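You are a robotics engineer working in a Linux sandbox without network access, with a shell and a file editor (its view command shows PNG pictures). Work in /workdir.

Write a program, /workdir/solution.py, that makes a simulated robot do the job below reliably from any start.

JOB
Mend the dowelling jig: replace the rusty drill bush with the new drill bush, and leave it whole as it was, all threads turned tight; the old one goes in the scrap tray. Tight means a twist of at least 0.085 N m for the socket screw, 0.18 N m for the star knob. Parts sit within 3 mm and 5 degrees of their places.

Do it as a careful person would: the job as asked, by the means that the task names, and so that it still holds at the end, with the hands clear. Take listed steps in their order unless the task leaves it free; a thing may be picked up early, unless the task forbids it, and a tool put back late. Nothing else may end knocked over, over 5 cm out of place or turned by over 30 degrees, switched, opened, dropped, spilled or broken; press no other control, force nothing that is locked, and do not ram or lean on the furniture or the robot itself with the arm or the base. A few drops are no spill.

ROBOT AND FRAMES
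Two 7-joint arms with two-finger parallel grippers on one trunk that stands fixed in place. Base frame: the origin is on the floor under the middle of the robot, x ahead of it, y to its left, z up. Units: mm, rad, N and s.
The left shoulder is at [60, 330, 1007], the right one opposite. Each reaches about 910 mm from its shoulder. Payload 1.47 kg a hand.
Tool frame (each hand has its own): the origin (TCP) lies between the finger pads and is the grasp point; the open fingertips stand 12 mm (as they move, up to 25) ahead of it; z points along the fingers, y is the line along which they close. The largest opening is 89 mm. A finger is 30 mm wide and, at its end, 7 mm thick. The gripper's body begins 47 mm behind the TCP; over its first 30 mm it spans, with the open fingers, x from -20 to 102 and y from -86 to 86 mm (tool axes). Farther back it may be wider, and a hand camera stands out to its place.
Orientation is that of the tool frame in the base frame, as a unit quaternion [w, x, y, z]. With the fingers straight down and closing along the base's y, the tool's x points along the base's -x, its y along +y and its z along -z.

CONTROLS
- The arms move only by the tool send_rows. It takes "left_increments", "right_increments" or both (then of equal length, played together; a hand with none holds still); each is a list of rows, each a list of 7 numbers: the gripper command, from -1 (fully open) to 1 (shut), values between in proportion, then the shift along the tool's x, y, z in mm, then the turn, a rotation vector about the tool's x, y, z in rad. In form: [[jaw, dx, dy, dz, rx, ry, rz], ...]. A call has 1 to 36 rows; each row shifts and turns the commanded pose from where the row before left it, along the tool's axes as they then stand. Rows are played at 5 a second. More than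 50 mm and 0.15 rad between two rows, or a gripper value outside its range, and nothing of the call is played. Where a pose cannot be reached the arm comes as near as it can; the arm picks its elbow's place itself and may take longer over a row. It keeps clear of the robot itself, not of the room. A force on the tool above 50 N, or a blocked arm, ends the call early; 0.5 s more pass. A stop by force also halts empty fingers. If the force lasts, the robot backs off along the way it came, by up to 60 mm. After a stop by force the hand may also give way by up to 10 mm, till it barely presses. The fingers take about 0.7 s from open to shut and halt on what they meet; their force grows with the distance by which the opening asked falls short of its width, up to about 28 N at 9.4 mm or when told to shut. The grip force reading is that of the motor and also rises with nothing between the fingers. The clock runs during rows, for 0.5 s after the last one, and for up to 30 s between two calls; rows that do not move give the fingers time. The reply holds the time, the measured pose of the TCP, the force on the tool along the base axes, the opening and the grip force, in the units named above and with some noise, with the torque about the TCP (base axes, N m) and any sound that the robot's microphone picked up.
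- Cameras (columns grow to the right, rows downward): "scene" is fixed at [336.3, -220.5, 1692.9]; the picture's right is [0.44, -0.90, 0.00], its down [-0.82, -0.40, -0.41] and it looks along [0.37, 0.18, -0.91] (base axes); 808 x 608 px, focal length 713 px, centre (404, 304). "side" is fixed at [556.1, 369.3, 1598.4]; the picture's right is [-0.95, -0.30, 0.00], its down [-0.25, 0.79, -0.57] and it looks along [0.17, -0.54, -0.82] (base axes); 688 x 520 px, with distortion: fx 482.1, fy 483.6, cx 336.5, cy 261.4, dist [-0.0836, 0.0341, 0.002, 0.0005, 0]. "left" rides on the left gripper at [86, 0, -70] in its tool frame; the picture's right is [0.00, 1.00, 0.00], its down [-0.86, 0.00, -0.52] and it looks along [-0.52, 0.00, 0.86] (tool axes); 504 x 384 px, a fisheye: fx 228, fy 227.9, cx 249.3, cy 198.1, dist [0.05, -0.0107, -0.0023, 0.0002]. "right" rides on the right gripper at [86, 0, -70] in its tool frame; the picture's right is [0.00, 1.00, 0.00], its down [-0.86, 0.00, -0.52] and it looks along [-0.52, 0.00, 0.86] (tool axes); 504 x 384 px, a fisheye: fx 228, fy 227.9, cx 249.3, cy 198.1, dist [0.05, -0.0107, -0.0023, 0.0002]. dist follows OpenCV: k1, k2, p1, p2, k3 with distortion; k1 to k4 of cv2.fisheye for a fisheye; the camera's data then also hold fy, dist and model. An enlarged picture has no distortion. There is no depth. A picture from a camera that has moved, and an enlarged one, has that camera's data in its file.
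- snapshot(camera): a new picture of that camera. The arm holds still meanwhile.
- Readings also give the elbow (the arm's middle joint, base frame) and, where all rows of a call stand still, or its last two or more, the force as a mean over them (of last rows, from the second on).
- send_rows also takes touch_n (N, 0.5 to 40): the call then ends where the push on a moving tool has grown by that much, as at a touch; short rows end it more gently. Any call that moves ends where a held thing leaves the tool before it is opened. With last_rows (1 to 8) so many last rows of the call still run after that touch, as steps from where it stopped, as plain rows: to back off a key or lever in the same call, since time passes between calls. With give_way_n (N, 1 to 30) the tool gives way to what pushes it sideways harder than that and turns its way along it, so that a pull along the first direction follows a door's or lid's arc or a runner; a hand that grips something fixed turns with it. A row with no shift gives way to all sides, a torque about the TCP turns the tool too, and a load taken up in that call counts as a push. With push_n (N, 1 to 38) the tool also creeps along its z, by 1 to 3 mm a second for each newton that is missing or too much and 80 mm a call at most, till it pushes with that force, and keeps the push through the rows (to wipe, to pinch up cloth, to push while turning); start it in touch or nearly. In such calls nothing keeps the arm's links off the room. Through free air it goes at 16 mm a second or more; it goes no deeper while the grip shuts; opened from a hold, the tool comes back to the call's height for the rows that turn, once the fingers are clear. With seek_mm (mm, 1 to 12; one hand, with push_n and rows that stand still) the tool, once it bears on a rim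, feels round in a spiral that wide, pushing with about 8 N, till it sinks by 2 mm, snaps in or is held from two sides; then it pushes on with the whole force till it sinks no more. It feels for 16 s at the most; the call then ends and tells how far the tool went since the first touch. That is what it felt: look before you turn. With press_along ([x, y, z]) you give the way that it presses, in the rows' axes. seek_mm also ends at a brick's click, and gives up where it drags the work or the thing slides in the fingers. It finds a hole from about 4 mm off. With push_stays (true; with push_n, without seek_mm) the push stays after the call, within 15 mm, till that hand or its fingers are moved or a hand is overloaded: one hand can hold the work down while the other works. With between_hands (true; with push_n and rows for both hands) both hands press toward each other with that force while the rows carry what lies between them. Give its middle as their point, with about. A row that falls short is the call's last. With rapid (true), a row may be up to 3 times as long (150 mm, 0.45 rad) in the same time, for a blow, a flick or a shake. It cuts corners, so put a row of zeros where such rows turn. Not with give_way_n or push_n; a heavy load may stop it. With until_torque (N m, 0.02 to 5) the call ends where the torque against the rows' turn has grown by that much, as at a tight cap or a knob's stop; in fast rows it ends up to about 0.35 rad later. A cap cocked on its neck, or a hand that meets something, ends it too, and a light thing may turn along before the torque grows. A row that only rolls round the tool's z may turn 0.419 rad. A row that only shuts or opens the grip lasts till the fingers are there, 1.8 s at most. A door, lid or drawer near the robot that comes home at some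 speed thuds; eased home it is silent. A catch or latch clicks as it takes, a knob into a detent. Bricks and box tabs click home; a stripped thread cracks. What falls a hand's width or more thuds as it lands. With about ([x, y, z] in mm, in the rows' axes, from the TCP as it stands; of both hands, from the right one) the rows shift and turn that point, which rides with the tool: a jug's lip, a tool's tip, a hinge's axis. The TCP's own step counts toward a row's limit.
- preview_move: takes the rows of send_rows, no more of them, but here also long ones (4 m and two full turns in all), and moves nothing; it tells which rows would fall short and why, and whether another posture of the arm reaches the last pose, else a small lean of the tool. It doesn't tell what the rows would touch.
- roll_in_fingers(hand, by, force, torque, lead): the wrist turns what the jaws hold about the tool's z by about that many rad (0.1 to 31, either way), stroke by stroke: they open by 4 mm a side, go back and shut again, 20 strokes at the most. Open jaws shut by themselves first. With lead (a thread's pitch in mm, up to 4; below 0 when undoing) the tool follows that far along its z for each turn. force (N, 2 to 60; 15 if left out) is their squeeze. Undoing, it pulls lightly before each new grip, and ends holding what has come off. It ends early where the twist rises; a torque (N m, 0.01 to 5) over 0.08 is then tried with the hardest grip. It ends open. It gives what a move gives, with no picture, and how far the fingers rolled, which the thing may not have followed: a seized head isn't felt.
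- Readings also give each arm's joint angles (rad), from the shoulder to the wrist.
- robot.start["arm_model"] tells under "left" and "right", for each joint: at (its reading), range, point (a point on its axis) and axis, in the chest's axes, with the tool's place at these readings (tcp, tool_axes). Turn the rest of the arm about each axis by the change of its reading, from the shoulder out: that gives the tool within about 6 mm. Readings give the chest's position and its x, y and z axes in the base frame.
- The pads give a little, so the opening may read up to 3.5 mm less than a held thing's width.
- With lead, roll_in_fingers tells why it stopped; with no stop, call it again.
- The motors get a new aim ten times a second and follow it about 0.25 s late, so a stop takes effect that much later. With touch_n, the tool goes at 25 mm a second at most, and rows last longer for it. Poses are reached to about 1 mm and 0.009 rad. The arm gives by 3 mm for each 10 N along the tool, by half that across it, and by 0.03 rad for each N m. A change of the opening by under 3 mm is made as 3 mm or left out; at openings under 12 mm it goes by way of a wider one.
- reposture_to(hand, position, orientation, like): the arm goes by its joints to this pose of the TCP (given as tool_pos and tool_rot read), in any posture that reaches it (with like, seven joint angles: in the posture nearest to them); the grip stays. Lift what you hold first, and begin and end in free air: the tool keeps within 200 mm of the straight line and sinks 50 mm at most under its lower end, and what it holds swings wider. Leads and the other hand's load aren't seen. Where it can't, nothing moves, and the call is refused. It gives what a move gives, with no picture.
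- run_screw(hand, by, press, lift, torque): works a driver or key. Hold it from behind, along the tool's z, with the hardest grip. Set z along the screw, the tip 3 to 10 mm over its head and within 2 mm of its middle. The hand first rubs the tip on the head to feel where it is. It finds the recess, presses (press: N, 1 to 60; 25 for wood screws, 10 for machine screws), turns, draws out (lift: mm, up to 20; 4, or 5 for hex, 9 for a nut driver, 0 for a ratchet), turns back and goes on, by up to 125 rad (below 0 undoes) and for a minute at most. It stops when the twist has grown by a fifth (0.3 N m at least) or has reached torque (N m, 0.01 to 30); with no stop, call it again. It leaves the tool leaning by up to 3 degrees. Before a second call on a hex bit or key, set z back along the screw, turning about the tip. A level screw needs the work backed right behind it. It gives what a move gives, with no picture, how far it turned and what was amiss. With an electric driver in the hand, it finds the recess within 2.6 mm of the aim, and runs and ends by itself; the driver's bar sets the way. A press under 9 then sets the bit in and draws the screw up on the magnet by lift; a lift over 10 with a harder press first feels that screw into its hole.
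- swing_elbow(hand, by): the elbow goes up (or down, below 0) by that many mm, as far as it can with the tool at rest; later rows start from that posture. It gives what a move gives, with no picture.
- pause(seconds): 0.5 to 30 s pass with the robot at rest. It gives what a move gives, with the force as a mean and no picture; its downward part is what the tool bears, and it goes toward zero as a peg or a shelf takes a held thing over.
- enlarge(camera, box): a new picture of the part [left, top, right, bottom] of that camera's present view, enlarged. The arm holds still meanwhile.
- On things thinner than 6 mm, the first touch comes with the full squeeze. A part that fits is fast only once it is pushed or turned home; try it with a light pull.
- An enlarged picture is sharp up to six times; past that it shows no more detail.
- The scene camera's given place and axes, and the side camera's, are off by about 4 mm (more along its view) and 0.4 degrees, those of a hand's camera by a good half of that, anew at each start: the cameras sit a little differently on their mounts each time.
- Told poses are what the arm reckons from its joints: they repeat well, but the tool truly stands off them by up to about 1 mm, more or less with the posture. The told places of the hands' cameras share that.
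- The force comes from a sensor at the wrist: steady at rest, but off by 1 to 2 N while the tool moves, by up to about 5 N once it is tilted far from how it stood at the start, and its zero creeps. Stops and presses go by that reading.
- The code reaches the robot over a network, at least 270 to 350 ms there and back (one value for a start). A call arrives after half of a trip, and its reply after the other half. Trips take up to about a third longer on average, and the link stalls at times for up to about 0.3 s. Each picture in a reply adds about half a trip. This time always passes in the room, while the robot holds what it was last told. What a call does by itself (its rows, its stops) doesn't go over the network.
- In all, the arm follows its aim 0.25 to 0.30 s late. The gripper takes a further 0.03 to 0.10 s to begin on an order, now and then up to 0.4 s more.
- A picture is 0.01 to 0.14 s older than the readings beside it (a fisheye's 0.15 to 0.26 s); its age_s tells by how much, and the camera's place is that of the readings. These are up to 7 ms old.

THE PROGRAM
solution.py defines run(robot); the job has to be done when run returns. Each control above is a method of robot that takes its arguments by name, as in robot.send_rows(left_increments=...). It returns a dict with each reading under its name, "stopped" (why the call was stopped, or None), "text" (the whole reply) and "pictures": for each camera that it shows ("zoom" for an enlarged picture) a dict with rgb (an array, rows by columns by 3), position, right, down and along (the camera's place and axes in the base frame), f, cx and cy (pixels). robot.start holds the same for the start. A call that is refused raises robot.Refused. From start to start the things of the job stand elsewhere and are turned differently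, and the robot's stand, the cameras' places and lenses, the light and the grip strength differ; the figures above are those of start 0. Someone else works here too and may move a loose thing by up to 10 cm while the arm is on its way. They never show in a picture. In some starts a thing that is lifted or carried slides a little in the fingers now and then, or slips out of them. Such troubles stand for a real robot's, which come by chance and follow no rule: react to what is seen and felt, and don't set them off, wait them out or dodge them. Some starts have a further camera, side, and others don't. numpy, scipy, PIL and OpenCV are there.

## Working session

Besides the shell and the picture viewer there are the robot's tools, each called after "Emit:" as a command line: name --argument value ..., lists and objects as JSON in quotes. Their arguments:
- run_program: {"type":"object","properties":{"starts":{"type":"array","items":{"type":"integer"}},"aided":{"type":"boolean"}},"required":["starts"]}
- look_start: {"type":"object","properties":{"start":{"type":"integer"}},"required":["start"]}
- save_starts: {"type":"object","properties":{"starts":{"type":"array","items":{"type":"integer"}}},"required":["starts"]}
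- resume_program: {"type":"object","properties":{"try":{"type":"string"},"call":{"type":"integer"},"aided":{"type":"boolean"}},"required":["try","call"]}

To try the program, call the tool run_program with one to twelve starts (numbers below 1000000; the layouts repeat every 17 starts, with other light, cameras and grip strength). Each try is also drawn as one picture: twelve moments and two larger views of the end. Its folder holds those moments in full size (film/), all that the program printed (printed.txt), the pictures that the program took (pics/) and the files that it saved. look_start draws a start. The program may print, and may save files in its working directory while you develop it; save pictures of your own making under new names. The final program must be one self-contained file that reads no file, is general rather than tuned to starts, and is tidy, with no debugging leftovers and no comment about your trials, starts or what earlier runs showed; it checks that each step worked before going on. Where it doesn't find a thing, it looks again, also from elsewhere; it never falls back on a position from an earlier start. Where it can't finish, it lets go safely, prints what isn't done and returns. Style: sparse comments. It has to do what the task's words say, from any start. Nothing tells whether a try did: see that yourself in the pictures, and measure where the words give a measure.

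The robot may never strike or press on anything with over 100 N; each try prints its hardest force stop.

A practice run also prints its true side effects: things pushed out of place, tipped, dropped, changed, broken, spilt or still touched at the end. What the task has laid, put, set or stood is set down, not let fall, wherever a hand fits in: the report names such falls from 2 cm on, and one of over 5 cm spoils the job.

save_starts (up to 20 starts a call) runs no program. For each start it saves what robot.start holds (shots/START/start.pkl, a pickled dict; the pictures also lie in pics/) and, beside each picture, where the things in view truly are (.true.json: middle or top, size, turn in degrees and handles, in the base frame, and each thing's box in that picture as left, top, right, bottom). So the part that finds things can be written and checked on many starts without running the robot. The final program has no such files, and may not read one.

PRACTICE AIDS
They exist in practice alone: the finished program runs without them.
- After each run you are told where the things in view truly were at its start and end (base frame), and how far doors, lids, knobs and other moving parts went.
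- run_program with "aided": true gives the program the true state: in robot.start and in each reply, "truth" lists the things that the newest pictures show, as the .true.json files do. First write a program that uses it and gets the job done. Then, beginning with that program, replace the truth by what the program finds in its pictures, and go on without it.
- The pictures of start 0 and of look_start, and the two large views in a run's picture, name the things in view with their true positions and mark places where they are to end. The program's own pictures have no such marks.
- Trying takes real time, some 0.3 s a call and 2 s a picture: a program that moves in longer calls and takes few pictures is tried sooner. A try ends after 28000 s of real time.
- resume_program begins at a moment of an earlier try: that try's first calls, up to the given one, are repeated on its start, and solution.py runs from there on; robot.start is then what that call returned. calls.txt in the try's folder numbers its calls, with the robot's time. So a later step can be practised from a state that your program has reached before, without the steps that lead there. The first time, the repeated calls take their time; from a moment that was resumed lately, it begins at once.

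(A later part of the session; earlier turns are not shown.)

```bash
cd /workdir && cat src/c_world.py src/d_arm.py
```

```text
# ---------------------------------------------------------------- things

def is_blue(r, g, b):
    return (b > 1.5 * r + 8) & (b > 1.1 * g)


def is_red(r, g, b):
    return (r > 1.45 * g + 8) & (r > 1.45 * b)


def is_painted(r, g, b):
    return is_blue(r, g, b) | is_red(r, g, b)


def is_brown(r, g, b):
    return (r > 1.2 * g + 4) & (r > 1.3 * b + 4)


def is_yellow(r, g, b):
    return (g > 1.9 * b + 10) & (r > 0.9 * g) & (r < 1.35 * g)


class Grip:
    """Pads close on a part at a point; the hand's x axis takes one of the headings."""

    def __init__(self, point, width, depth, headings, gap=12, roll=0.0):
        self.point, self.width, self.depth = np.array(point, float), width, depth
        self.base = frame(point, roll=roll)
        self.headings, self.opening = headings, min(width + gap, 89)

    def tool(self, heading, lean=0.0, depth=None, aside=0.0):
        """The tool's pose in the part's frame."""
        ahead = tip_ahead(self.width) - (self.depth if depth is None else depth)
        return self.base @ frame(yaw=heading, roll=PI) @ frame(pitch=lean) @ frame((aside, 0, -ahead))


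class Part:
    """A thing whose pose is kept in its parent's frame: another part, a hand, or none."""

    def __init__(self, name, shape, period=0.0, colour=None, grips=(), rests=(), travel=0.0):
        self.name, self.shape, self.period, self.colour = name, shape, period, colour
        self.travel = travel        # how far it slides into or out of its seat
        self.grips, self.rests = grips, [frame(pitch=p, roll=r) for p, r in ((0, 0), *rests)]
        self.parent, self.offset, self.seat, self.lost = None, None, None, False

    @property
    def pose(self):
        return self.offset if self.parent is None else self.parent.pose @ self.offset

    @pose.setter
    def pose(self, T):
        self.offset = T if self.parent is None else inv(self.parent.pose) @ T

    def attach(self, parent, T=None):
        T = self.pose if T is None else T
        self.parent = parent
        self.pose = T

    @property
    def seated(self):
        return self.seat is not None and self.parent is self.seat[0]

    def rides_on(self, other):
        return self is other or (isinstance(self.parent, Part) and self.parent.rides_on(other))

    def resting(self, rest, xy, yaw, floor):
        """The pose that lies in this rest on a level floor, its middle over xy."""
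        T = frame(yaw=yaw) @ rest
        points = carry(T, self.shape.skin)
        middle = (points.min(0) + points.max(0)) / 2
        return frame((*(xy - middle[:2]), floor - points[:, 2].min())) @ T


class Relief:
    """The height of whatever stands on the bench, in 1 mm cells."""
    CORNER, CELLS = np.array([300, -900]), (900, 1800)

    def __init__(self, shapes, bench):
        self.height, self.grown = np.full(self.CELLS, bench, np.float32), {}
        solids = [corners for shape in shapes for _, corners, _, _ in shape.solids]
        for corners in sorted(solids, key=lambda c: c[:, 2].max()):
            hull = cv2.convexHull(np.rint(16 * (corners[:, :2] - self.CORNER)[:, ::-1]).astype(np.int32))
            cv2.fillConvexPoly(self.height, hull, float(corners[:, 2].max()), cv2.LINE_8, 4)

    def cells(self, points):
        return tuple(np.clip(np.rint(points[..., :2] - self.CORNER), 0, np.subtract(self.CELLS, 1)).astype(int).T)

    def under(self, points, margin=0):
        if margin not in self.grown:
            disc = cv2.getStructuringElement(cv2.MORPH_ELLIPSE, (2 * margin + 1,) * 2)
            self.grown[margin] = cv2.dilate(self.height, disc)
        return self.grown[margin][self.cells(points)]

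    def clearance(self, points, T, margin):
        points = carry(T, points)
        return (points[:, 2] - self.under(points, margin)).min()

    def buried(self, points, floor):
        """The share of the points that lie within things higher than a floor."""
        under = self.under(points)
        return ((under > floor) & (points[:, 2] < under - 3)).mean()

    def room(self, floor):
        """For each cell, the signed distance to the nearest thing; the floor's own edge may come nearer."""
        free = self.height < floor + 2
        outside, inside, edge = (cv2.distanceTransform(cells.astype(np.uint8), cv2.DIST_L2, 5)
                                 for cells in (free, ~free, self.height > floor - 2))
        return np.minimum(outside - inside, np.where(edge > 6, edge + 14, edge - 7))


# ---------------------------------------------------------------- the arms

class Trouble(Exception):
    """A step did not work; it may be tried again."""


class Link:
    """The robot, and its newest readings."""

    def __init__(self, robot):
        self.robot, self.readings = robot, robot.start

    def call(self, control, **arguments):
        try:
            reply = getattr(self.robot, control)(**arguments)
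        except self.robot.Refused as why:
            raise Trouble(f'{control} was refused: {why}')
        if 'left_tool_pos' in reply:
            self.readings = reply
        return reply

    def enlarge(self, camera, whole, points):
        """An enlarged picture that holds the points; whole is a plain picture with the camera's data."""
        pixels = pixels_of(whole, points)
        size = np.array(whole['rgb'].shape[1::-1])
        half = np.minimum(max(np.ptp(pixels, axis=0).max() / 2, size[0] / 20), size / 2)
        middle = np.clip((pixels.min(0) + pixels.max(0)) / 2, half, size - half)
        box = [int(v) for v in (*(middle - half), *(middle + half))]
        return self.call('enlarge', camera=camera, box=box)['pictures']['zoom']


class Arm:
    WRIST, CRANK, LENGTH = 247, 76, 648     # TCP to wrist, the wrist's offset, wrist to shoulder at most
    ROLL = 2.8                              # usable travel of the last joint, either way

    def __init__(self, link, name):
        self.link, self.name, self.side = link, name, 1 if name == 'right' else -1
        start = link.readings
        self.shoulder = np.add(start['chest position'], start['arm_model'][name]['point'][0])
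        self.whole = start['pictures'][name]
        self.sag, self.mend = 0.0, np.eye(4)
        self.mount = inv(self.pose) @ camera_pose(self.whole)
        self.jaw = 1 - 2 * self.width / 89
        self.held = self.held_grip = self.held_width = None

    def read(self, what):
        return self.link.readings[f'{self.name}_{what}']

    @property
    def pose(self):
        T = frame(np.add(self.read('tool_pos'), self.sag * UP))
        T[:3, :3] = Rotation.from_quat(np.roll(self.read('tool_rot'), -1)).as_matrix()
        return T

    @property
    def width(self):
        return self.read('gripper_width')

    @property
    def force(self):
        return np.array(self.link.readings.get(f'{self.name}_mean force', self.read('wrist_force')))

    @property
    def torque(self):
        """The twist that resists a clockwise turn."""
        return self.read('torque')[2]

    @property
    def turn(self):
        return self.roll(self.pose)

    def outward(self, pos, z):
        way = (pos - self.WRIST * z - self.shoulder) * [1, 1, 0]
        return unit(way - (way @ z) * z)

    def spare(self, T):
        """How much farther the arm could stretch at a pose."""
        pos, z = T[:3, 3], T[:3, 2]
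        return self.LENGTH - norm(pos - self.WRIST * z - self.CRANK * self.outward(pos, z) - self.shoulder)

    def roll(self, T):
        """The turn of the hand from camera outward: about what the last joint has to give."""
        out = self.outward(T[:3, 3], T[:3, 2])
        return np.arctan2(-out @ T[:3, 1], out @ T[:3, 0])

    def posed(self, pos, roll=0.0, z=-UP):
        out = self.outward(np.asarray(pos, float), z)
        return axes(out, np.cross(z, out), z, pos) @ frame(yaw=roll)

    def reaches(self, T, rise=0.0):
        return abs(self.roll(T)) < 2.6 and 10 < min(self.spare(T), self.spare(raised(T, rise))) < 290

    def between(self, start, goal, step, turn):
        """Poses from start to goal; the hand rolls the way that the last joint can go."""
        first, last = self.roll(start), self.roll(goal)
        if abs(first) > 2:
            joint = self.side * self.read('joint angles')[6]
            first = joint + wrap(first - joint)
        if abs(last) > 2.7:
            last = first + wrap(last - first)
        swing = abs(last - first) + 1.1 * norm(goal[:3, 2] - start[:3, 2]) + apart(start, goal) / 450
        n = int(max(apart(start, goal) / step, swing / turn)) + 1
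        mixed = (start + (goal - start) * i / n for i in range(1, n + 1))
        return [self.posed(T[:3, 3], first + (last - first) * (i + 1) / n, unit(T[:3, 2]))
                for i, T in enumerate(mixed)]

    def rows_through(self, poses, start=None):
        rows, here = [], self.pose if start is None else start
        for T in poses:
            step = inv(here) @ T
            n = int(max(norm(step[:3, 3]) / 48, norm(rotvec(step)) / 0.148)) + 1
            part = twist([0, 0, 0], rotvec(step) / n, np.zeros(3))[:3, :3]
            shift = step[:3, 3] / n
            for _ in range(n):
                rows.append([self.jaw, *shift, *rotvec(step) / n])
                shift = part.T @ shift
            here = T
        return rows

    def rest_rows(self, n=1):
        return [[self.jaw, 0, 0, 0, 0, 0, 0]] * n

    def shift_rows(self, shift, n=1):
        return [[self.jaw, *(self.pose[:3, :3].T @ shift / n), 0, 0, 0]] * n

    def roll_rows(self, angle, about, ahead=0.0, most=0.4):
        """Rows that roll the hand about a point of the tool."""
        n = int(max(abs(angle) / most, np.hypot(angle * norm(about[:2]), ahead) / 1.85)) + 1
        return [[self.jaw, *twist(UP * ahead / n, UP * angle / n, about)[:3, 3], 0, 0, angle / n]] * n

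    def send(self, rows, **options):
        """Play rows; gives why they were stopped, if they were."""
        stopped = None
        for i in range(0, len(rows), 36):
            options[f'{self.name}_increments'] = np.array(rows[i:i + 36], float).tolist()
            stopped = self.link.call('send_rows', **options)['stopped']
            if stopped:
                break
        self.check_hold(stopped)
        return stopped

    def check_hold(self, stopped):
        part = self.held
        if part and ('left the tool' in (stopped or '') or self.width < self.held_width - 4):
            self.forget()
            part.lost = True
            raise Trouble(f'the {part.name} left the fingers')

    def arrive(self, stopped, goal):
        if stopped or apart(self.pose, goal) > 8 or norm(rotvec(inv(self.pose) @ goal)) > 0.06:
            raise Trouble(f'the {self.name} arm did not get there ({stopped})')

    def follow(self, poses):
        self.arrive(self.send(self.rows_through(poses)), poses[-1])

    def move(self, goal, step=30.0):
        self.follow(self.between(self.pose, goal, step, 0.14))

    def feel(self, goal, step=2.0, force=4.0):
        """Go to a near pose until something is touched; gives the distance that was left."""
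        self.send(self.rows_through(self.between(self.pose, goal, step, 0.05)), touch_n=force)
        return self.pose[2, 3] - goal[2, 3]

    def settle(self, goal, point=(0, 0, 0), within=0.35):
        """Correct the pose until a point of the tool stands where the goal has it."""
        for _ in range(4):
            miss = carry(goal, point) - carry(self.pose, point)
            turn = rotvec(goal @ inv(self.pose))
            if norm(miss[:2]) < within and abs(miss[2]) < 1 and norm(turn) < 0.012:
                return
            turn = turn * (norm(turn) > 0.006)
            self.follow([twist(0.85 * miss, turn, carry(self.pose, point)) @ self.pose])

    def set_jaw(self, width):
        self.jaw = float(np.clip(1 - 2 * width / 89, -1, 1))

    def shut(self, part, grip):
        self.jaw = 1.0
        self.send(self.rest_rows())
        if not -3.5 < self.width - grip.width < 4.5:
            raise Trouble(f'the fingers closed to {self.width} mm on the {part.name}')

    def hold(self, part, grip):
        """Take the part to be in the fingers, which have centred it."""
        self.held, self.held_grip, self.held_width = part, grip, self.width
        part.attach(self)
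        part.offset = frame((0, -carry(part.offset, grip.point)[1], 0)) @ part.offset

    def forget(self, parent=None):
        if self.held:
            self.held.attach(parent)
        self.held = None

    def release(self, opening, parent=None):
        self.forget(parent)
        self.set_jaw(opening)
        self.send(self.rest_rows())

    def unfold(self, goal):
        """Go to a pose in free air, in the posture with the elbow straight up."""
        way = goal[:3, 3] - self.shoulder
        like = [self.side * np.arctan2(way[1], way[0]), 0.4, 0, 1.5, 0, 1.2, self.side * self.roll(goal)]
        self.link.call('reposture_to', hand=self.name, position=(goal[:3, 3] - self.sag * UP).tolist(),
                       orientation=np.roll(Rotation.from_matrix(goal[:3, :3]).as_quat(), 1).tolist(),
                       like=[float(q) for q in like])

    def picture(self, points):
        """An enlarged picture from the hand's camera that holds the points."""
        lens = self.pose @ self.mend @ self.mount
        whole = dict(self.whole, **dict(zip(('right', 'down', 'along', 'position'), lens[:3].T)))
        picture = self.link.enlarge(self.name, whole, points)
        pose = self.pose @ self.mend @ inv(self.pose) @ raised(camera_pose(picture), self.sag)
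        return View(picture, pose, Shape().add(finger_shape(round(self.width), 0.7), self.pose, False))
```

```bash
cd /workdir && cat src/f_hands.py
```

```text
# ---------------------------------------------------------------- handling things

LEANS = np.radians(np.arange(-180, 180, 10))


class Plan:
    """An arm, its grasp in the part's frame, the part's goal, and by how much the grasp is too shallow."""

    def __init__(self, arm, grip, grasp, goal, shallow):
        self.arm, self.grip, self.grasp, self.goal, self.shallow = arm, grip, grasp, goal, shallow


class Handler(Bench):
    """Finds, takes, carries and puts down."""
    SAFE = MAT + 120    # an empty hand travels above this

    def parking(self, arm):
        return arm.posed(arm.shoulder * [1, 1, 0] + [520, -210 * arm.side, 980])

    def park(self, arm):
        if apart(arm.pose, self.parking(arm)) > 30:
            self.travel(arm, self.parking(arm))

    def leave(self):
        self.park(self.right)
        self.park(self.left)

    def hand(self, arm, opening=0):
        points = hand_points(round(max(arm.width, opening)))
        if arm.held:
            points = np.vstack([points, carry(arm.held.offset, self.figure(arm.held).skin)])
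        return points

    def go(self, arm, goal, opening=0):
        self.park(self.left if arm is self.right else self.right)
        self.travel(arm, goal, 0 if arm.held else opening)

    def travel(self, arm, goal, opening=0):
        """Rise, pass over whatever is in the way and come down; a load is carried low."""
        relief, points, start = self.relief(), self.hand(arm, opening), arm.pose
        poses = [start] + arm.between(start, goal, 9, 0.046)
        margin, over = (6, 7) if arm.held else (9, 12)
        need = np.array([T[2, 3] + over - relief.clearance(points, T, margin) for T in poses])
        need = np.array([need[max(i - 2, 0):i + 3].max() for i in range(len(need))])
        if not arm.held and norm(goal[:2, 3] - start[:2, 3]) > 30:
            need = np.maximum(need, self.SAFE)
        index = np.arange(len(poses))
        level = np.linspace(start[2, 3], goal[2, 3], len(poses))
        if arm.held:
            level = np.maximum(start[2, 3] - 9 * index, goal[2, 3] - 9 * index[::-1]).clip(level.min())
        heights = np.maximum(level, (need - 9 * abs(index[:, None] - index)).max(1))
        route = [raised(poses[i], heights[i] - poses[i][2, 3]) for i in sorted({*index[::3], index[-1]})]
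        rows = []
        if heights[0] > start[2, 3] + 0.01:
            rows = arm.rows_through(arm.between(start, route[0], 25, 0.1)) + arm.rest_rows()
        if opening:
            arm.set_jaw(opening)
        rows += arm.rows_through(route[1:], route[0])
        if heights[-1] > goal[2, 3] + 0.01:
            rows += arm.rest_rows() + arm.rows_through(arm.between(route[-1], goal, 20, 0.1), route[-1])
        arm.arrive(arm.send(rows), goal)

    @staticmethod
    def lookout(point, height, arms, roll=0.0, back=60):
        """An arm, and its pose for a look at a point with the fingers about so far short of it."""
        for short, lean in sorted(grid(spread(-40, 200, 20), (0, 0.36)), key=lambda w: abs(w[0] - back) + 130 * w[1]):
            for arm in arms:
                pos = carry(arm.posed((*point[:2], height), roll), (-short, 0, 0))
                T = arm.posed(pos, roll, unit(lean * arm.outward(pos, -UP) - UP))
                if arm.spare(T) > 15 and norm((pos - arm.shoulder)[:2]) > 470 + 250 * lean:
                    return arm, T
        return None, None

    def arms_for(self, point):
        near = self.right.spare(self.right.posed((*point[:2], MAT + 150))) > -40
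        return [self.right, self.left] if near or point[1] < 0 else [self.left, self.right]

    def see(self, arm, part):
        """Measure a part from where the hand is."""
        part = self.root(part)
        if not (self.measure(arm, part, 8, 0.12) or self.measure(arm, part, 24, 0.3)):
            part.lost = True
            raise Trouble(f'the {part.name} is not where it was')

    def measure(self, arm, part, radius, turn):
        outline = carry(part.pose, self.figure(part).skin)
        view = self.zoom(arm, self.around(outline, radius), part)
        rating, T = self.match(view, part, part.pose, radius, turn, np.eye(6) if part is self.key else FLAT)
        if rating > SURE:
            part.pose = T
        return rating > SURE

    def refine(self, arm, part, ways=FLAT):
        """A close look at one part of the jig; gives whether it is there."""
        view = self.zoom(arm, self.around(carry(part.pose, part.shape.skin), 6), part)
        T = fit([view], part.shape, part.pose, ways, 2.0)
        if view.score(part.shape, T) > 0.4:
            part.pose = T
            return True
        return False

    def search(self, part):
        """Look for a part near its last place, then farther off and from other sides."""
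        part.attach(None)
        part.lost = True
        self.leave()
        self.follow_board()
        middle = np.array([*carry(part.pose, part.shape.skin.mean(0))[:2], MAT])
        tiles = middle + 230 * np.array([(0, -1, 0), (0, 1, 0), (1, 0, 0), (-1, 0, 0), (0, -2, 0)])
        looks = [(middle, source) for source in ('scene', 0.0, 'side', 2.0, -2.0)]
        for centre, source in looks + [(tile, source) for source in ('scene', 0.0) for tile in tiles]:
            if source in self.fixed:
                self.leave()
            elif isinstance(source, str):
                continue
            else:
                source, T = self.lookout(centre, MAT + 230, self.arms_for(centre), source, 0)
                if source is None:
                    continue
                self.go(source, T, 89)
            view = self.zoom(source, self.around(centre[None], 130), part)
            for rating, T in self.scan(view, part, centre, 130)[:2]:
                if rating > 0.5 and self.confirm(part, T):
                    return
        raise Trouble(f'the {part.name} was not found')

    def confirm(self, part, T):
        """Check a likely pose from close by and aslant, against the other ways the part may lie there."""
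        points = carry(T, part.shape.skin)
        middle, floors = points.mean(0), {points[:, 2].min()}
        arm, goal = self.lookout(middle, MAT + 150, self.arms_for(middle), back=0)
        if arm is None:
            return False
        self.go(arm, goal, 89)
        view = self.zoom(arm, self.around(points, 14), part)
        if min(floors) < MAT + 1:
            floors = set(self.relief(part).under(self.around(middle[None], 14)).clip(max=MAT))
        poses = [raised(T, floor - points[:, 2].min()) for floor in floors]
        poses += [part.resting(rest, middle[:2], yaw, floor) for floor in floors for rest in part.rests
                  for yaw in self.yaws(part, rest, 0.8) + yaw_of(T) if len(part.rests) > 1]
        rating, T = max((self.match(view, part, T, 12, 0.4) for T in poses), key=lambda f: f[0])
        if rating > SURE:
            part.pose, part.lost = T, False
        return rating > SURE

    def find(self, part):
        if self.root(part).lost:
            self.search(self.root(part))

    def inspect(self, arm):
        """Measure how the held part sits in the fingers."""
        part = arm.held
        shape = self.figure(part)
        for radius in (3, 12):
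            view = self.zoom(arm, self.around(carry(part.pose, shape.skin), radius + 2), part)
            moves = grid(spread(-radius, radius, radius / 3), spread(-radius, radius, radius / 2) / 40)
            poses = [arm.pose @ twist([0, 0, dz], [0, turn, 0], np.array([0, 0, 15])) @ part.offset
                     for dz, turn in moves]
            found = view.sweep(shape, poses, radius, radius / 5)[:4]
            poses = [fit([view], shape, T, np.eye(6), 1.5, shape.skin.mean(0))
                     for T in [part.pose] + [T for _, T in found]]
            ratings = [view.score(shape, T) - 0.01 * apart(T, part.pose) for T in poses]
            if max(ratings) > 0.55:
                part.pose = poses[np.argmax(ratings)]
                return
        raise Trouble(f'the {part.name} sits badly in the fingers')

    def grasps(self, part, arm, leans, roll):
        """(cost, grip, heading, lean) for the ways that a hand can come at a part, best first."""
        found = []
        for rank, grip in enumerate(part.grips):
            for heading, lean in grid(grip.headings, leans):
                T = part.pose @ grip.tool(heading, lean)
                slope, cant = np.arccos(np.clip(-T[2, 2], -1, 1)), abs(T[2, 1])
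                if slope < 0.92 and cant < 0.5 and arm.reaches(T, 45):
                    cost = (12 * slope + 20 * cant + 3 * rank + abs(arm.roll(T) - roll)
                            + 0.05 * max(40 - arm.spare(T), 0))
                    found.append((cost, grip, heading, lean))
        return sorted(found, key=lambda f: f[0])

    @staticmethod
    def fits(grip, T, relief):
        return all(relief.clearance(hand_points(width), T, 1) > 0.5 for width in (grip.width, grip.opening))

    def best_goal(self, arm, grip, grasp, goals, relief, roll=0.0, least=np.inf):
        best = None
        for cost, goal in goals:
            if cost >= least:
                break
            T = goal @ grasp
            cost += 0.3 * abs(arm.roll(T) - roll) + 6 * np.arccos(np.clip(-T[2, 2], -1, 1))
            if cost < least and T[2, 2] < -0.6 and arm.reaches(T, 30) and self.fits(grip, T, relief):
                best, least = goal, cost
        return least, best

    def plan(self, part, goals, arms, leans=(0.0,), roll=0.0):
        """The cheapest arm, grasp and goal with which a part can be taken and put, or None."""
        relief, best, least = self.relief(part), None, np.inf
        for rank, arm in enumerate(arms):
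            for cost, grip, heading, lean in self.grasps(part, arm, leans, roll):
                cost += 4 * rank
                if cost >= least:
                    break
                ways = grid(spread(min(grip.depth, 3.5), grip.depth, 1)[::-1], [0, 7, -7] if abs(lean) > 0.01 else [0])
                for depth, aside in ways:
                    grasp = grip.tool(heading, lean, depth, aside)
                    if self.fits(grip, part.pose @ grasp, relief):
                        cost += min(grip.depth - depth, 4) / 2
                        more, goal = self.best_goal(arm, grip, grasp, goals, relief, roll, least - cost)
                        if goal is not None:
                            best, least = Plan(arm, grip, grasp, goal, grip.depth - depth), cost + more
                        break
        return best

    def spots(self, part, rest=np.eye(4)):
        """Free places for a part that leave room for the larger ones still on the jig."""
        kept = []
        for larger in (self.plate, self.bar):
            if larger is part:
                break
            if larger.seated:
                kept += [(larger.shape, T) for _, T in self.free_places(larger, np.eye(4), kept)[:1]]
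        return self.free_places(part, rest, kept) or self.free_places(part, rest, [])

    def free_places(self, part, rest, kept):
        """(cost, pose) of places on the mat in easy reach of the right hand, best first."""
        relief, here, found = self.relief(part, kept=kept), part.pose, []
        room = relief.room(MAT)
        places = carry(self.board.pose, grid(spread(-150, 150, 10), spread(-310, 310, 10), [0]))
        reach = norm((places - self.right.shoulder)[:, :2], axis=1)
        places = places[(reach > 490) & (reach < 690) & (room[relief.cells(places)] > 20)]
        outward = unit((places - self.right.shoulder)[:, :2])
        near_key = np.maximum(130 - norm((places - self.block.pose[:3, 3])[:, :2], axis=1), 0)
        for turn in np.arange(-12, 12) * PI / 12:
            T = part.resting(rest, np.zeros(2), yaw_of(here) + turn, MAT)
            foot = carry(T, part.shape.skin)[::3] * [1, 1, 0]
            free = room[relief.cells(places[:, None] + foot)].min(0)
            cost = (norm((places - here[:3, 3])[:, :2], axis=1) / 40 + abs(turn) * (part.period > 2)
                    + np.maximum(28 - free, 0) / 2 + near_key / 10 + 1e3 * (free < 12))
            cost += 8 * (norm(T[:2, 2]) + outward @ T[:2, 2])       # a lying part points its top at the hand
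            found += [(cost[i], frame((*places[i, :2], 0)) @ T) for i in np.argsort(cost)[:12] if cost[i] < 1e3]
        return sorted(found, key=lambda f: f[0])

    def approach(self, part, choose):
        """Plan, look from over the part, and bring the open fingers round it; gives the plan."""
        for _ in range(3):
            self.find(part)
            plan = choose()
            if plan is None:
                raise Trouble(f'there is no way to take the {part.name}')
            arm, T = plan.arm, part.pose @ plan.grasp
            rise = max(self.SAFE - T[2, 3], 45)
            while rise > 45 and arm.spare(raised(T, rise)) < 8:
                rise -= 5
            self.go(arm, raised(T, rise), max(plan.grip.opening, 60))
            self.see(arm, part)
            if apart(T, part.pose @ plan.grasp) < 10:
                break
        if part is not self.root(part):
            self.refine(arm, part, FLAT if part.period else SHIFT)
        T = part.pose @ plan.grasp
        over = self.clear_of(part, T, 4)
        arm.set_jaw(plan.grip.opening)
        arm.move(over, 20)
        arm.settle(over, within=max(0.7, (plan.grip.opening - plan.grip.width) / 9))
        deeper = min(plan.shallow, 3)
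        if arm.feel(T @ frame((0, 0, deeper)), 2.5 if deeper else 4) > deeper + 2.5:
            raise Trouble(f'the fingers met something over the {part.name}')
        return plan

    def take(self, part, choose):
        plan = self.approach(part, choose)
        plan.arm.shut(part, plan.grip)
        plan.arm.hold(part, plan.grip)
        return plan

    @staticmethod
    def draw_out(arm):
        """Lift the held part straight out of its seat; it must come freely."""
        part = arm.held
        if arm.send(arm.shift_rows((part.travel + 4) * UP, int(part.travel / 4) + 1), touch_n=5.5):
            raise Trouble(f'the {part.name} is stuck')

    def put(self, arm, goal):
        """Set the held part down by feel."""
        T = goal @ inv(arm.held.offset)
        self.go(arm, raised(T, 17 if arm.held is self.plate else 8))
        arm.feel(raised(T, -7), 2, 3)
        self.let_go(arm)

    def let_go(self, arm, parent=None):
        part = arm.held
        arm.release(arm.held_grip.opening, parent)
        if parent is None:
            self.lay(part)
        self.withdraw(arm, part)

    def clear_of(self, part, T, gap):
        """A tool pose drawn back along its fingers until their tips are a gap short of the part."""
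        points = carry(inv(T) @ part.pose, self.figure(part).skin)
        return T @ frame((0, 0, points[:, 2].min() - tip_ahead(20) - gap))

    def withdraw(self, arm, part):
        arm.move(self.clear_of(part, arm.pose, 12), 15)

    def lay(self, part):
        """Take a part that was let go to be lying in its nearest rest."""
        T = part.pose
        middle = carry(T, part.shape.skin)
        middle = (middle.min(0) + middle.max(0))[:2] / 2
        rest = max(part.rests, key=lambda R: R[2, 2] * T[2, 2] + norm(R[2, :2]) * norm(T[2, :2]))
        yaw = yaw_of(T) if abs(rest[2, 2]) > 0.9 else np.arctan2(T[1, 2], T[0, 2]) - np.arctan2(rest[1, 2], rest[0, 2])
        part.pose = part.resting(rest, middle, yaw, min(self.relief(part).under(middle), MAT + 4))

    def set_aside(self, arm):
        """Put the held part on a free place, in the rest that suits the grasp best."""
        part = arm.held
        for rest in part.rests:
            _, goal = self.best_goal(arm, arm.held_grip, inv(part.offset), self.spots(part, rest), self.relief())
            if goal is not None:
                return self.put(arm, goal)
        raise Trouble(f'there is no room for the {part.name}')

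    def handy(self, part):
        """Whether a part stands upright and clear on the mat, in reach of the right hand."""
        if part.parent is not None or tilt_of(part.pose) > 0.1:
            return False
        clear = self.relief(part).clearance(part.shape.skin, raised(part.pose, 3), 8) > 0
        return clear and self.plan(part, [(0, part.pose)], [self.right]) is not None

    def fetch(self, part):
        """Bring a loose part, however it lies, to stand handy."""
        arms = [self.right, self.left]

        def choose():
            plans = (self.plan(part, self.spots(part, rest), arms, LEANS) for rest in part.rests[:2])
            return next((plan for plan in plans if plan), None)
        for _ in range(5):
            self.find(part)
            if self.handy(part):
                return
            plan = self.take(part, choose)
            self.put(plan.arm, plan.goal)
        raise Trouble(f'the {part.name} could not be stood up')
```

```bash
cd /workdir && cat src/g_job.py
```

```text
# ---------------------------------------------------------------- threads

class Thread:
    """A knob or screw between the fingers, turned stroke by stroke; pitch 1 mm."""

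    def __init__(self, arm, part, grip):
        self.arm, self.part, self.grip = arm, part, grip
        self.about = carry(inv(arm.pose), part.pose[:3, 3]) * [1, 0, 0] * (grip.point[0] != 0)
        self.centre = np.append(part.pose[:2, 3], (part.pose @ grip.tool(0))[2, 3])
        self.zero, self.rest = arm.force[2], arm.torque
        # An off-centre grip keeps the fingers clear of the next bush over this much roll.
        free = 2.0 if grip.point[0] else 2 * PI
        self.ends = {way: np.clip(arm.turn + way * free, -arm.ROLL, arm.ROLL) for way in (-1, 1)}

    def regrip(self, way):
        arm = self.arm
        back = self.ends[-way] - arm.turn
        if self.part.period:
            back = self.part.period * np.trunc(back / self.part.period)
        arm.set_jaw(self.grip.opening)
        drop = arm.pose[2, 3] - self.centre[2]
        if arm.send(arm.rest_rows() + arm.roll_rows(back, self.about, drop) + arm.rest_rows(2)):
            raise Trouble(f'the fingers met something beside the {self.part.name}')
        self.zero, self.rest = arm.force[2], arm.torque
        miss = self.centre - carry(arm.pose, self.about)
        if norm(miss) > 0.8:
            arm.send(arm.shift_rows(0.85 * miss))
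        arm.shut(self.part, self.grip)

    def stroke(self, way, **options):
        """Turn as far as the wrist goes; gives the angle and whether the twist stopped it."""
        arm, first = self.arm, self.arm.turn
        angle = self.ends[way] - first
        ahead = 0 if 'push_n' in options else angle / (2 * PI)
        stopped = arm.send(arm.roll_rows(angle, self.about, ahead), **options)
        if arm.width < self.grip.width - 4:
            raise Trouble(f'the fingers slid off the {self.part.name}')
        return abs(arm.turn - first), bool(stopped)

    def is_free(self):
        """Try with a light pull."""
        arm = self.arm
        arm.send(arm.shift_rows(3 * UP, 2) + arm.rest_rows(2))
        free = arm.force[2] > self.zero - 2
        arm.send(arm.shift_rows(-2.5 * UP if free else -3 * UP))
        return free


def tighten(arm, about, rest, torque):
    """Turn on in small steps until the twist, read at rest, is reached; gives whether it was."""
    for _ in range(40):
        lack = torque - (arm.torque - rest)
        if lack <= 0:
            return True
        step = min(np.clip(1.5 * lack, 0.03, 0.25), arm.ROLL + 0.1 - arm.turn)
        if step < 0.02:
            break
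        arm.send(arm.roll_rows(step, about, most=0.08))
    return False


def relax(arm, about, rest):
    """Turn back until the twist is gone."""
    for _ in range(8):
        if arm.torque - rest < 0.03:
            break
        arm.send(arm.roll_rows(-0.03, about))


# ---------------------------------------------------------------- the job

class Job(Handler):
    SCREW_TORQUE, KNOB_TORQUE = 0.13, 0.27
    THREAD = 5.0        # a free screw stands this much over a tight one

    def __init__(self, robot):
        super().__init__(robot)
        self.old, self.dragged = None, np.zeros(3)
        self.turned = {part: 0.0 for part in (self.knob, *self.screws)}
        self.free, self.tight = set(), set()

    def unfold(self):
        for arm in (self.left, self.right):
            arm.unfold(self.parking(arm))
        self.survey()

    def sight(self, arm, part):
        """Learn how a hand's camera sits, from three sides of a still part."""
        views, poses, tools = [], [], []
        self.find(part)
        way = (part.pose[:3, 3] - arm.shoulder) * [1, 1, 0]
        spot = arm.shoulder + unit(way) * np.clip(norm(way), 480, 670)
        for roll in (-2.1, 0.0, 2.1):
            self.go(arm, arm.posed((*spot[:2], MAT + 146), roll), 89)
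            view = self.zoom(arm, self.around(carry(part.pose, self.figure(part).skin), 20), part)
            rating, T = self.match(view, part, part.pose, 20, 0.15, LEVEL)
            if rating < SURE:
                part.lost = True
                raise Trouble(f'the {part.name} is not where it was')
            views, poses, tools = views + [view], poses + [T], tools + [arm.pose]
        T, mend = calibrate(views, tools, self.figure(part), poses)
        if min(view.score(self.figure(part), T) for view in views) < SURE:
            raise Trouble(f'the views of the {part.name} do not agree')
        arm.mend = frame((0, 0, T[2, 3] - MAT)) @ mend @ arm.mend
        part.pose = raised(T, MAT - T[2, 3])

    def align(self):
        """Learn the right hand's camera on the jig, and the fixed cameras from it."""
        body = self.body
        self.sight(self.right, body)
        self.leave()
        for camera in self.fixed:
            view = self.zoom(camera, self.around(carry(body.pose, body.shape.skin), 45), body)
            rating, T = self.match(view, body, body.pose, 24, 0.04)
            if rating > SURE:
                self.fixed[camera] = body.pose @ inv(T) @ self.fixed[camera]
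        self.place_board(self.locate_board()[0])

    def level(self):
        """Learn the right hand's true height by a touch on the knob."""
        arm = self.right
        self.arrange()
        self.go(arm, arm.posed(carry(self.knob.pose, (0, 0, 90))), 89)
        self.see(arm, self.body)
        goal = arm.posed(carry(self.knob.pose, (0, 0, 22 + tip_ahead(14))))
        arm.set_jaw(14)
        arm.move(raised(goal, 8), 15)
        if arm.feel(raised(goal, -7), 1.5, 2.5) < 1:
            raise Trouble('the knob was not felt')
        error = goal[2, 3] - arm.pose[2, 3]
        arm.sag, arm.mend = arm.sag + error, frame((0, 0, error)) @ arm.mend
        arm.move(raised(arm.pose, 12))

    def leeway(self, T):
        """By how much the jig, at this pose, lies within the right hand's reach and clear of the key."""
        points = carry(T, [(*at, 0) for at in (*SCREW_SEATS, STUD)])[:, :2]
        reach = norm(points - self.right.shoulder[:2], axis=1)
        handle = carry(self.block.pose, [(0, y, 0) for y in (-30, 0, 30)])[:, :2]
        return min(692 - reach.max(), reach.min() - 480, norm(points[:, None] - handle, axis=2).min() - 108)

    def slid(self, move):
        """The jig's pose after a move (x, y, turn)."""
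        return twist((*move[:2], 0), move[2] * UP, self.body.pose[:3, 3]) @ self.body.pose

    def drag(self, moves, gap):
        """Slide the jig by the first of the moves whose way is clear."""
        body = self.body

        def move_to(T, first):
            return np.array([*(T - first)[:2, 3], wrap(yaw_of(T) - yaw_of(first))])

        def choose():
            relief = self.relief(body)
            room, foot = relief.room(MAT), body.shape.skin[body.shape.skin[:, 2] < 1]

            def free(move):
                return room[relief.cells(carry(self.slid(move), foot))].min()
            now = free(np.zeros(3))
            clear = (move for move in moves() if all(free(move * k) >= min(gap, now + 2 * k * gap - 1)
                                                     for k in np.linspace(1, 0.125, 8)))
            goals = [(0.3 * i, self.slid(move)) for i, move in zip(range(40), clear)]
            return self.plan(body, goals, [self.right, self.left])
        plan = self.take(body, choose)
        arm, first, move = plan.arm, body.pose, move_to(plan.goal, body.pose)
        route = [self.slid(move * k) @ inv(body.offset) for k in spread(0, 1, 5 / norm(move * [1, 1, 100]))[1:]]
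        stopped = arm.send(arm.rows_through(route) + arm.rest_rows(3), touch_n=8)
        self.dragged += move_to(body.pose, first)
        self.let_go(arm)
        self.see(arm, body)
        if stopped:
            self.leave()
            self.follow_board()
            raise Trouble('the jig does not slide freely')

    def arrange(self):
        """Have the jig where the right hand can work on it."""
        def moves():
            moves = grid(spread(-140, 140, 10), spread(-140, 140, 10), spread(-0.4, 0.4, 0.2))
            for move in moves[np.argsort(norm(moves * [1, 1, 80], axis=1))]:
                if self.leeway(self.slid(move)) > 10:
                    yield move
        self.find(self.body)
        if self.leeway(self.body.pose) < 0:
            self.drag(moves, 10)

    def return_jig(self):
        if norm(self.dragged * [1, 1, 100]) > 22:
            self.drag(lambda: (-self.dragged * k for k in np.arange(10, 3, -1) / 10), 3)

    def thread(self, part, way):
        """Bring the fingers round a knob or screw of the jig."""
        self.arrange()
        roll = -2.4 * way if part.period else 0.0
        plan = self.approach(part, lambda: self.plan(part, [(0, part.pose)], [self.right], roll=roll))
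        return Thread(self.right, part, plan.grip)

    def undo(self, part):
        """Turn a knob or screw until a pull finds it free; the fingers stay shut on it."""
        thread = self.thread(part, -1)
        for _ in range(16):
            thread.regrip(-1)
            self.turned[part] += thread.stroke(-1)[0] / (2 * PI)
            if self.turned[part] > 4.5 and thread.is_free():
                self.free.add(part)
                return thread
        raise Trouble(f'the {part.name} does not come free')

    def hang_screws(self, height):
        for screw in self.screws:
            if screw.seated:
                screw.offset = raised(screw.seat[1], height)

    def remove_knob(self):
        if self.knob.seated:
            thread = self.undo(self.knob)
            arm, knob = self.right, self.knob
            rise = np.clip(arm.pose[2, 3] - thread.centre[2], 0, 2)
            knob.pose = frame((*arm.pose[:2, 3], knob.pose[2, 3] + knob.travel + rise / 2), yaw_of(arm.pose))
            arm.hold(knob, thread.grip)
            arm.move(raised(arm.pose, 8))
            self.set_aside(arm)
        self.fetch(self.knob)

    def lift_off(self, part):
        if part.seated:
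            self.arrange()
            plan = self.take(part, lambda: self.plan(part, self.spots(part), [self.right]))
            self.draw_out(plan.arm)
            if part is self.plate:
                self.hang_screws(0)
            try:
                self.put(plan.arm, plan.goal)
            finally:
                if part is self.plate:
                    self.hang_screws(10)
        self.fetch(part)

    def free_screws(self):
        for screw in self.screws:
            if screw not in self.free:
                thread = self.undo(screw)
                screw.offset = raised(screw.seat[1], self.THREAD)
                self.right.release(thread.grip.opening)
                self.withdraw(self.right, screw)

    def pick_rusty(self):
        self.arrange()
        for roll in (0.0, 2.0, -2.0):
            arm, T = self.lookout(self.body.pose[:3, 3], MAT + 140, [self.right], roll)
            if arm is None:
                continue
            self.go(arm, T, 89)
            self.see(arm, self.body)
            view = self.zoom(arm, self.around(carry(self.body.pose, self.body.shape.skin), 5), *self.bushes)
            shares = [view.colour_share(bush.shape, bush.pose, is_brown) for bush in self.bushes]
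            if max(shares) > 0.2 + sorted(shares)[1]:
                self.old = self.bushes[np.argmax(shares)]
                self.old.name, self.new.seat = 'rusty bush', self.old.seat
                return
        raise Trouble('no bush looks rusty')

    def scrapped(self):
        self.find(self.old)
        middle = carry(inv(self.tray.pose) @ self.old.pose, (0, 0, 20))
        return self.old.parent is None and (abs(middle) < [38, 50, 35]).all()

    def scrap(self):
        old, tray = self.old, self.tray

        def choose():
            places = grid([-14, 0, 14], [-20, 0, 20], [4])
            goals = [(norm(at[:2]) / 20, tray.pose @ frame(at, yaw)) for at in places for yaw in np.arange(24) * PI / 12]
            return self.plan(old, sorted(goals, key=lambda f: f[0]), [self.right], LEANS)
        self.find(tray)
        if self.scrapped():
            return
        if old.seated:
            self.arrange()
        elif choose() is None:
            self.fetch(old)
        seated = old.seated
        plan = self.take(old, choose)
        arm, place = plan.arm, inv(tray.pose) @ plan.goal
        if seated:
            self.draw_out(arm)
        self.go(arm, raised(plan.goal @ inv(old.offset), 24))
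        self.see(arm, tray)
        self.put(arm, tray.pose @ place)
        self.see(arm, old)
        if not self.scrapped():
            raise Trouble('the rusty bush is not in the tray')

    def seats(self, part):
        parent, offset = part.seat
        yaws = [0] if part.period > 2 else np.arange(24) * PI / 12
        return [(0, parent.pose @ offset @ frame(yaw=yaw)) for yaw in yaws]

    def bring(self, part, roll=0.0):
        """Take a loose part so that it can be put in its seat."""
        def choose():
            return self.plan(part, self.seats(part), [self.right], LEANS, roll)
        self.find(part)
        if choose() is None:
            self.fetch(part)
        return self.take(part, choose).goal

    def aim(self, arm, parent, place, height):
        """Look at the held part and at what takes it, then bring it to a height over its place there."""
        def tool(height):
            return raised(parent.pose @ place, height) @ inv(arm.held.offset)
        hover = tool(height + 12)
        steps = ((-70, 0, 0), (0, 60, 0), (0, -60, 0), (0, 0, 0)) if arm.held is self.plate else ((-25, 0, 0), (0, 0, 0))
        looks = [frame(hover[:3, :3] @ step * [1, 1, 0]) @ hover for step in steps]
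        self.go(arm, next((T for T in looks if arm.spare(T) > 8), hover))
        self.see(arm, parent)
        self.inspect(arm)
        arm.move(tool(height + 8), 20)
        arm.move(tool(height), 8)
        arm.settle(tool(height), arm.held.offset[:3, 3])
        return tool

    def insert(self, arm, goal, short=0.0):
        """Slide the held part into its seat, to so much short of home."""
        part, parent = arm.held, arm.held.seat[0]
        place = inv(parent.pose) @ goal
        for _ in range(3):
            tool = self.aim(arm, parent, place, part.travel + 3)
            for dx, dy in ((0, 0), (1, 0), (-1, 0), (0, 1), (0, -1)):
                way = arm.pose[2, 3] - tool(short - 3)[2, 3]
                arm.send(arm.shift_rows(-way * UP, int(way / 2.5) + 1), touch_n=4 if short else 8)
                if arm.pose[2, 3] < tool(short + 3)[2, 3]:
                    return
                height = arm.pose[2, 3] - tool(0)[2, 3] + 2
                arm.move(tool(height))
                arm.settle(tool(height) @ frame((dx, dy, 0)), part.offset[:3, 3])
            arm.move(tool(part.travel + 10), 6)
        raise Trouble(f'the {part.name} does not go in')

    def seat(self, arm, goal, short=0.0):
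        part = arm.held
        self.insert(arm, goal, short)
        self.let_go(arm, part.seat[0])
        part.offset = raised(part.seat[1], short)

    def check_seated(self, part):
        """Look from above whether a part sits in its place."""
        arm, expected = self.right, part.pose
        for roll in (arm.turn, 0.0, 2.0):
            _, T = self.lookout(expected[:3, 3], max(MAT + 140, expected[2, 3] + part.shape.skin[:, 2].max() + 50),
                                [arm], roll)
            if T is None:
                continue
            self.go(arm, T, 89)
            self.see(arm, part)
            expected = part.pose
            if part is self.key or self.refine(arm, part, np.eye(6)) and apart(part.pose, expected) < 2.5:
                part.pose = expected
                return
            part.pose = expected
        part.attach(None)
        part.lost = True
        raise Trouble(f'the {part.name} is not in its place')

    def install(self, part, short=0.0):
        if not part.seated:
            self.arrange()
            goal = self.bring(part)
            if part is self.plate:
                self.hang_screws(0)
            try:
                self.seat(self.right, goal, short)
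            finally:
                if part is self.plate:
                    self.hang_screws(self.THREAD if part.seated else 10)
        self.check_seated(part)

    def run_down(self, thread, torque):
        """Turn clockwise until the twist rises."""
        for _ in range(16):
            thread.regrip(1)
            if thread.stroke(1, until_torque=torque)[1]:
                return True
        return False

    def start_screws(self):
        for screw in self.screws:
            if screw in self.free:
                self.install(screw, self.THREAD)
                screw.offset = screw.seat[1]
                thread = self.thread(screw, 1)
                self.run_down(thread, 0.04)
                self.right.release(thread.grip.opening)
                self.withdraw(self.right, screw)
                self.free.discard(screw)

    def take_key(self):
        arm, key = self.right, self.key
        if arm.held is key:
            return
        if not key.seated:
            self.return_key()
        self.take(key, lambda: self.plan(key, [(0, key.pose)], [arm]))
        self.draw_out(arm)

    def return_key(self):
        arm, key = self.right, self.key
        if not key.seated:
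            if arm.held is key:
                goal = self.best_goal(arm, arm.held_grip, inv(key.offset), self.seats(key), self.relief())[1]
                goal = self.seats(key)[0][1] @ frame(yaw=PI) if goal is None else goal
            else:
                goal = self.bring(key)
            self.seat(arm, goal)
        self.check_seated(key)

    def engage(self, screw, way):
        """Set the held key into a screw's socket, with the wrist free to turn that way."""
        arm, key = self.right, self.key
        head = screw.pose @ frame((0, 0, 26))
        yaw = yaw_of(arm.posed(head[:3, 3] + 110 * UP, -1.6 * way) @ key.offset)
        place = inv(self.body.pose) @ frame(head[:3, 3], yaw)
        tool = self.aim(arm, self.body, place, 2.5)
        for dx, dy in ((0, 0), (0.7, 0), (-0.7, 0), (0, 0.7), (0, -0.7), (1.4, 0), (-1.4, 0)):
            tip = key.offset[:3, 3]
            arm.settle(tool(2.5) @ frame((dx, dy, 0)), tip, 0.25)
            rest = arm.torque
            arm.send(arm.shift_rows(-7.5 * UP, 6), touch_n=3)
            arm.send(arm.roll_rows(1.2 * way, tip, most=0.09), push_n=5, until_torque=0.04)
            arm.send(arm.rest_rows(3), push_n=8)
            if arm.pose[2, 3] < tool(-2.2)[2, 3]:
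                return rest
            arm.move(raised(arm.pose, 4))
            arm.move(tool(2.5))
        raise Trouble('the key does not find the socket')

    def tighten_screws(self):
        arm = self.right
        for screw in self.screws:
            for _ in range(10):
                if screw in self.tight:
                    break
                if not arm.held:
                    self.arrange()
                self.take_key()
                rest = self.engage(screw, 1)
                tip = self.key.offset[:3, 3]
                if tighten(arm, tip, rest, self.SCREW_TORQUE):
                    self.tight.add(screw)
                relax(arm, tip, rest)
                arm.send(arm.shift_rows(14 * UP, 5))
            else:
                raise Trouble('a screw does not get tight')

    def fit_knob(self):
        arm, knob = self.right, self.knob
        if knob.seated:
            thread = self.thread(knob, 1)
        else:
            self.arrange()
            goal = self.bring(knob, -2.5)
            for _ in range(4):
                zero = arm.force[2]
                self.insert(arm, goal, knob.travel)
                thread = Thread(arm, knob, arm.held_grip)
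                thread.zero = zero
                thread.stroke(1, push_n=4, until_torque=0.1)
                if not thread.is_free():
                    break
                arm.move(raised(arm.pose, 6))
            else:
                raise Trouble('the knob does not take the thread')
            arm.forget(self.body)
            knob.offset = raised(knob.offset, knob.seat[1][2, 3] - knob.offset[2, 3])
            thread.centre[2] = (knob.pose @ thread.grip.tool(0))[2, 3] + 1
        if not self.run_down(thread, 0.08):
            raise Trouble('the knob does not run down')
        thread.regrip(1)
        arm.send(arm.rest_rows(3), push_n=12)
        done = tighten(arm, thread.about, thread.rest, self.KNOB_TORQUE)
        relax(arm, thread.about, thread.rest)
        knob.pose = frame((self.body.pose @ knob.seat[1])[:3, 3], yaw_of(arm.pose))
        arm.release(thread.grip.opening)
        self.withdraw(arm, knob)
        if not done:
            raise Trouble('the knob does not get tight')
        self.check_seated(knob)

    def recover(self):
        """Empty both hands and lift them clear."""
        for arm in (self.right, self.left):
            part = arm.held
            if part is self.key:
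                self.return_key()
            elif part is self.body:
                self.let_go(arm)
            elif part:
                self.set_aside(arm)
            elif arm.pose[2, 3] < self.SAFE:
                arm.release(arm.width + 6 * (arm.jaw > 0.99))
                arm.move(raised(arm.pose, 40), 10)

    def steps(self):
        return [('look over the bench', self.unfold),
                ('measure the jig', self.align),
                ('measure the left of the board', lambda: self.sight(self.left, self.holder)),
                ('find the new bush', lambda: self.find(self.new)),
                ('feel the height of the jig', self.level),
                ('fetch the new bush', lambda: self.fetch(self.new)),
                ('take the knob off', self.remove_knob),
                ('take the stop bar off', lambda: self.lift_off(self.bar)),
                ('undo the screws', self.free_screws),
                ('take the keeper plate off', lambda: self.lift_off(self.plate)),
                ('tell the rusty bush', self.pick_rusty),
                ('scrap the rusty bush', self.scrap),
                ('fit the new bush', lambda: self.install(self.new)),
                ('fit the keeper plate', lambda: self.install(self.plate)),
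                ('run the screws down', self.start_screws),
                ('tighten the screws', self.tighten_screws),
                ('put the key back', self.return_key),
                ('fit the stop bar', lambda: self.install(self.bar)),
                ('fit and tighten the knob', self.fit_knob),
                ('slide the jig back', self.return_jig),
                ('take the hands away', self.leave)]

    def attempt(self, step, tries):
        for _ in range(tries):
            try:
                step()
                return True
            except Trouble as why:
                print(f'  {why}')
            if step != self.recover:
                self.attempt(self.recover, 3)
        return False

    def work(self):
        steps = self.steps()
        for i, (name, step) in enumerate(steps):
            print(name)
            if not self.attempt(step, 5):
                print('Not done: ' + ', '.join(name for name, _ in steps[i:]) + '.')
                self.attempt(self.leave, 1)
                return
        print('The jig is mended.')


def run(robot):
    Job(robot).work()
```

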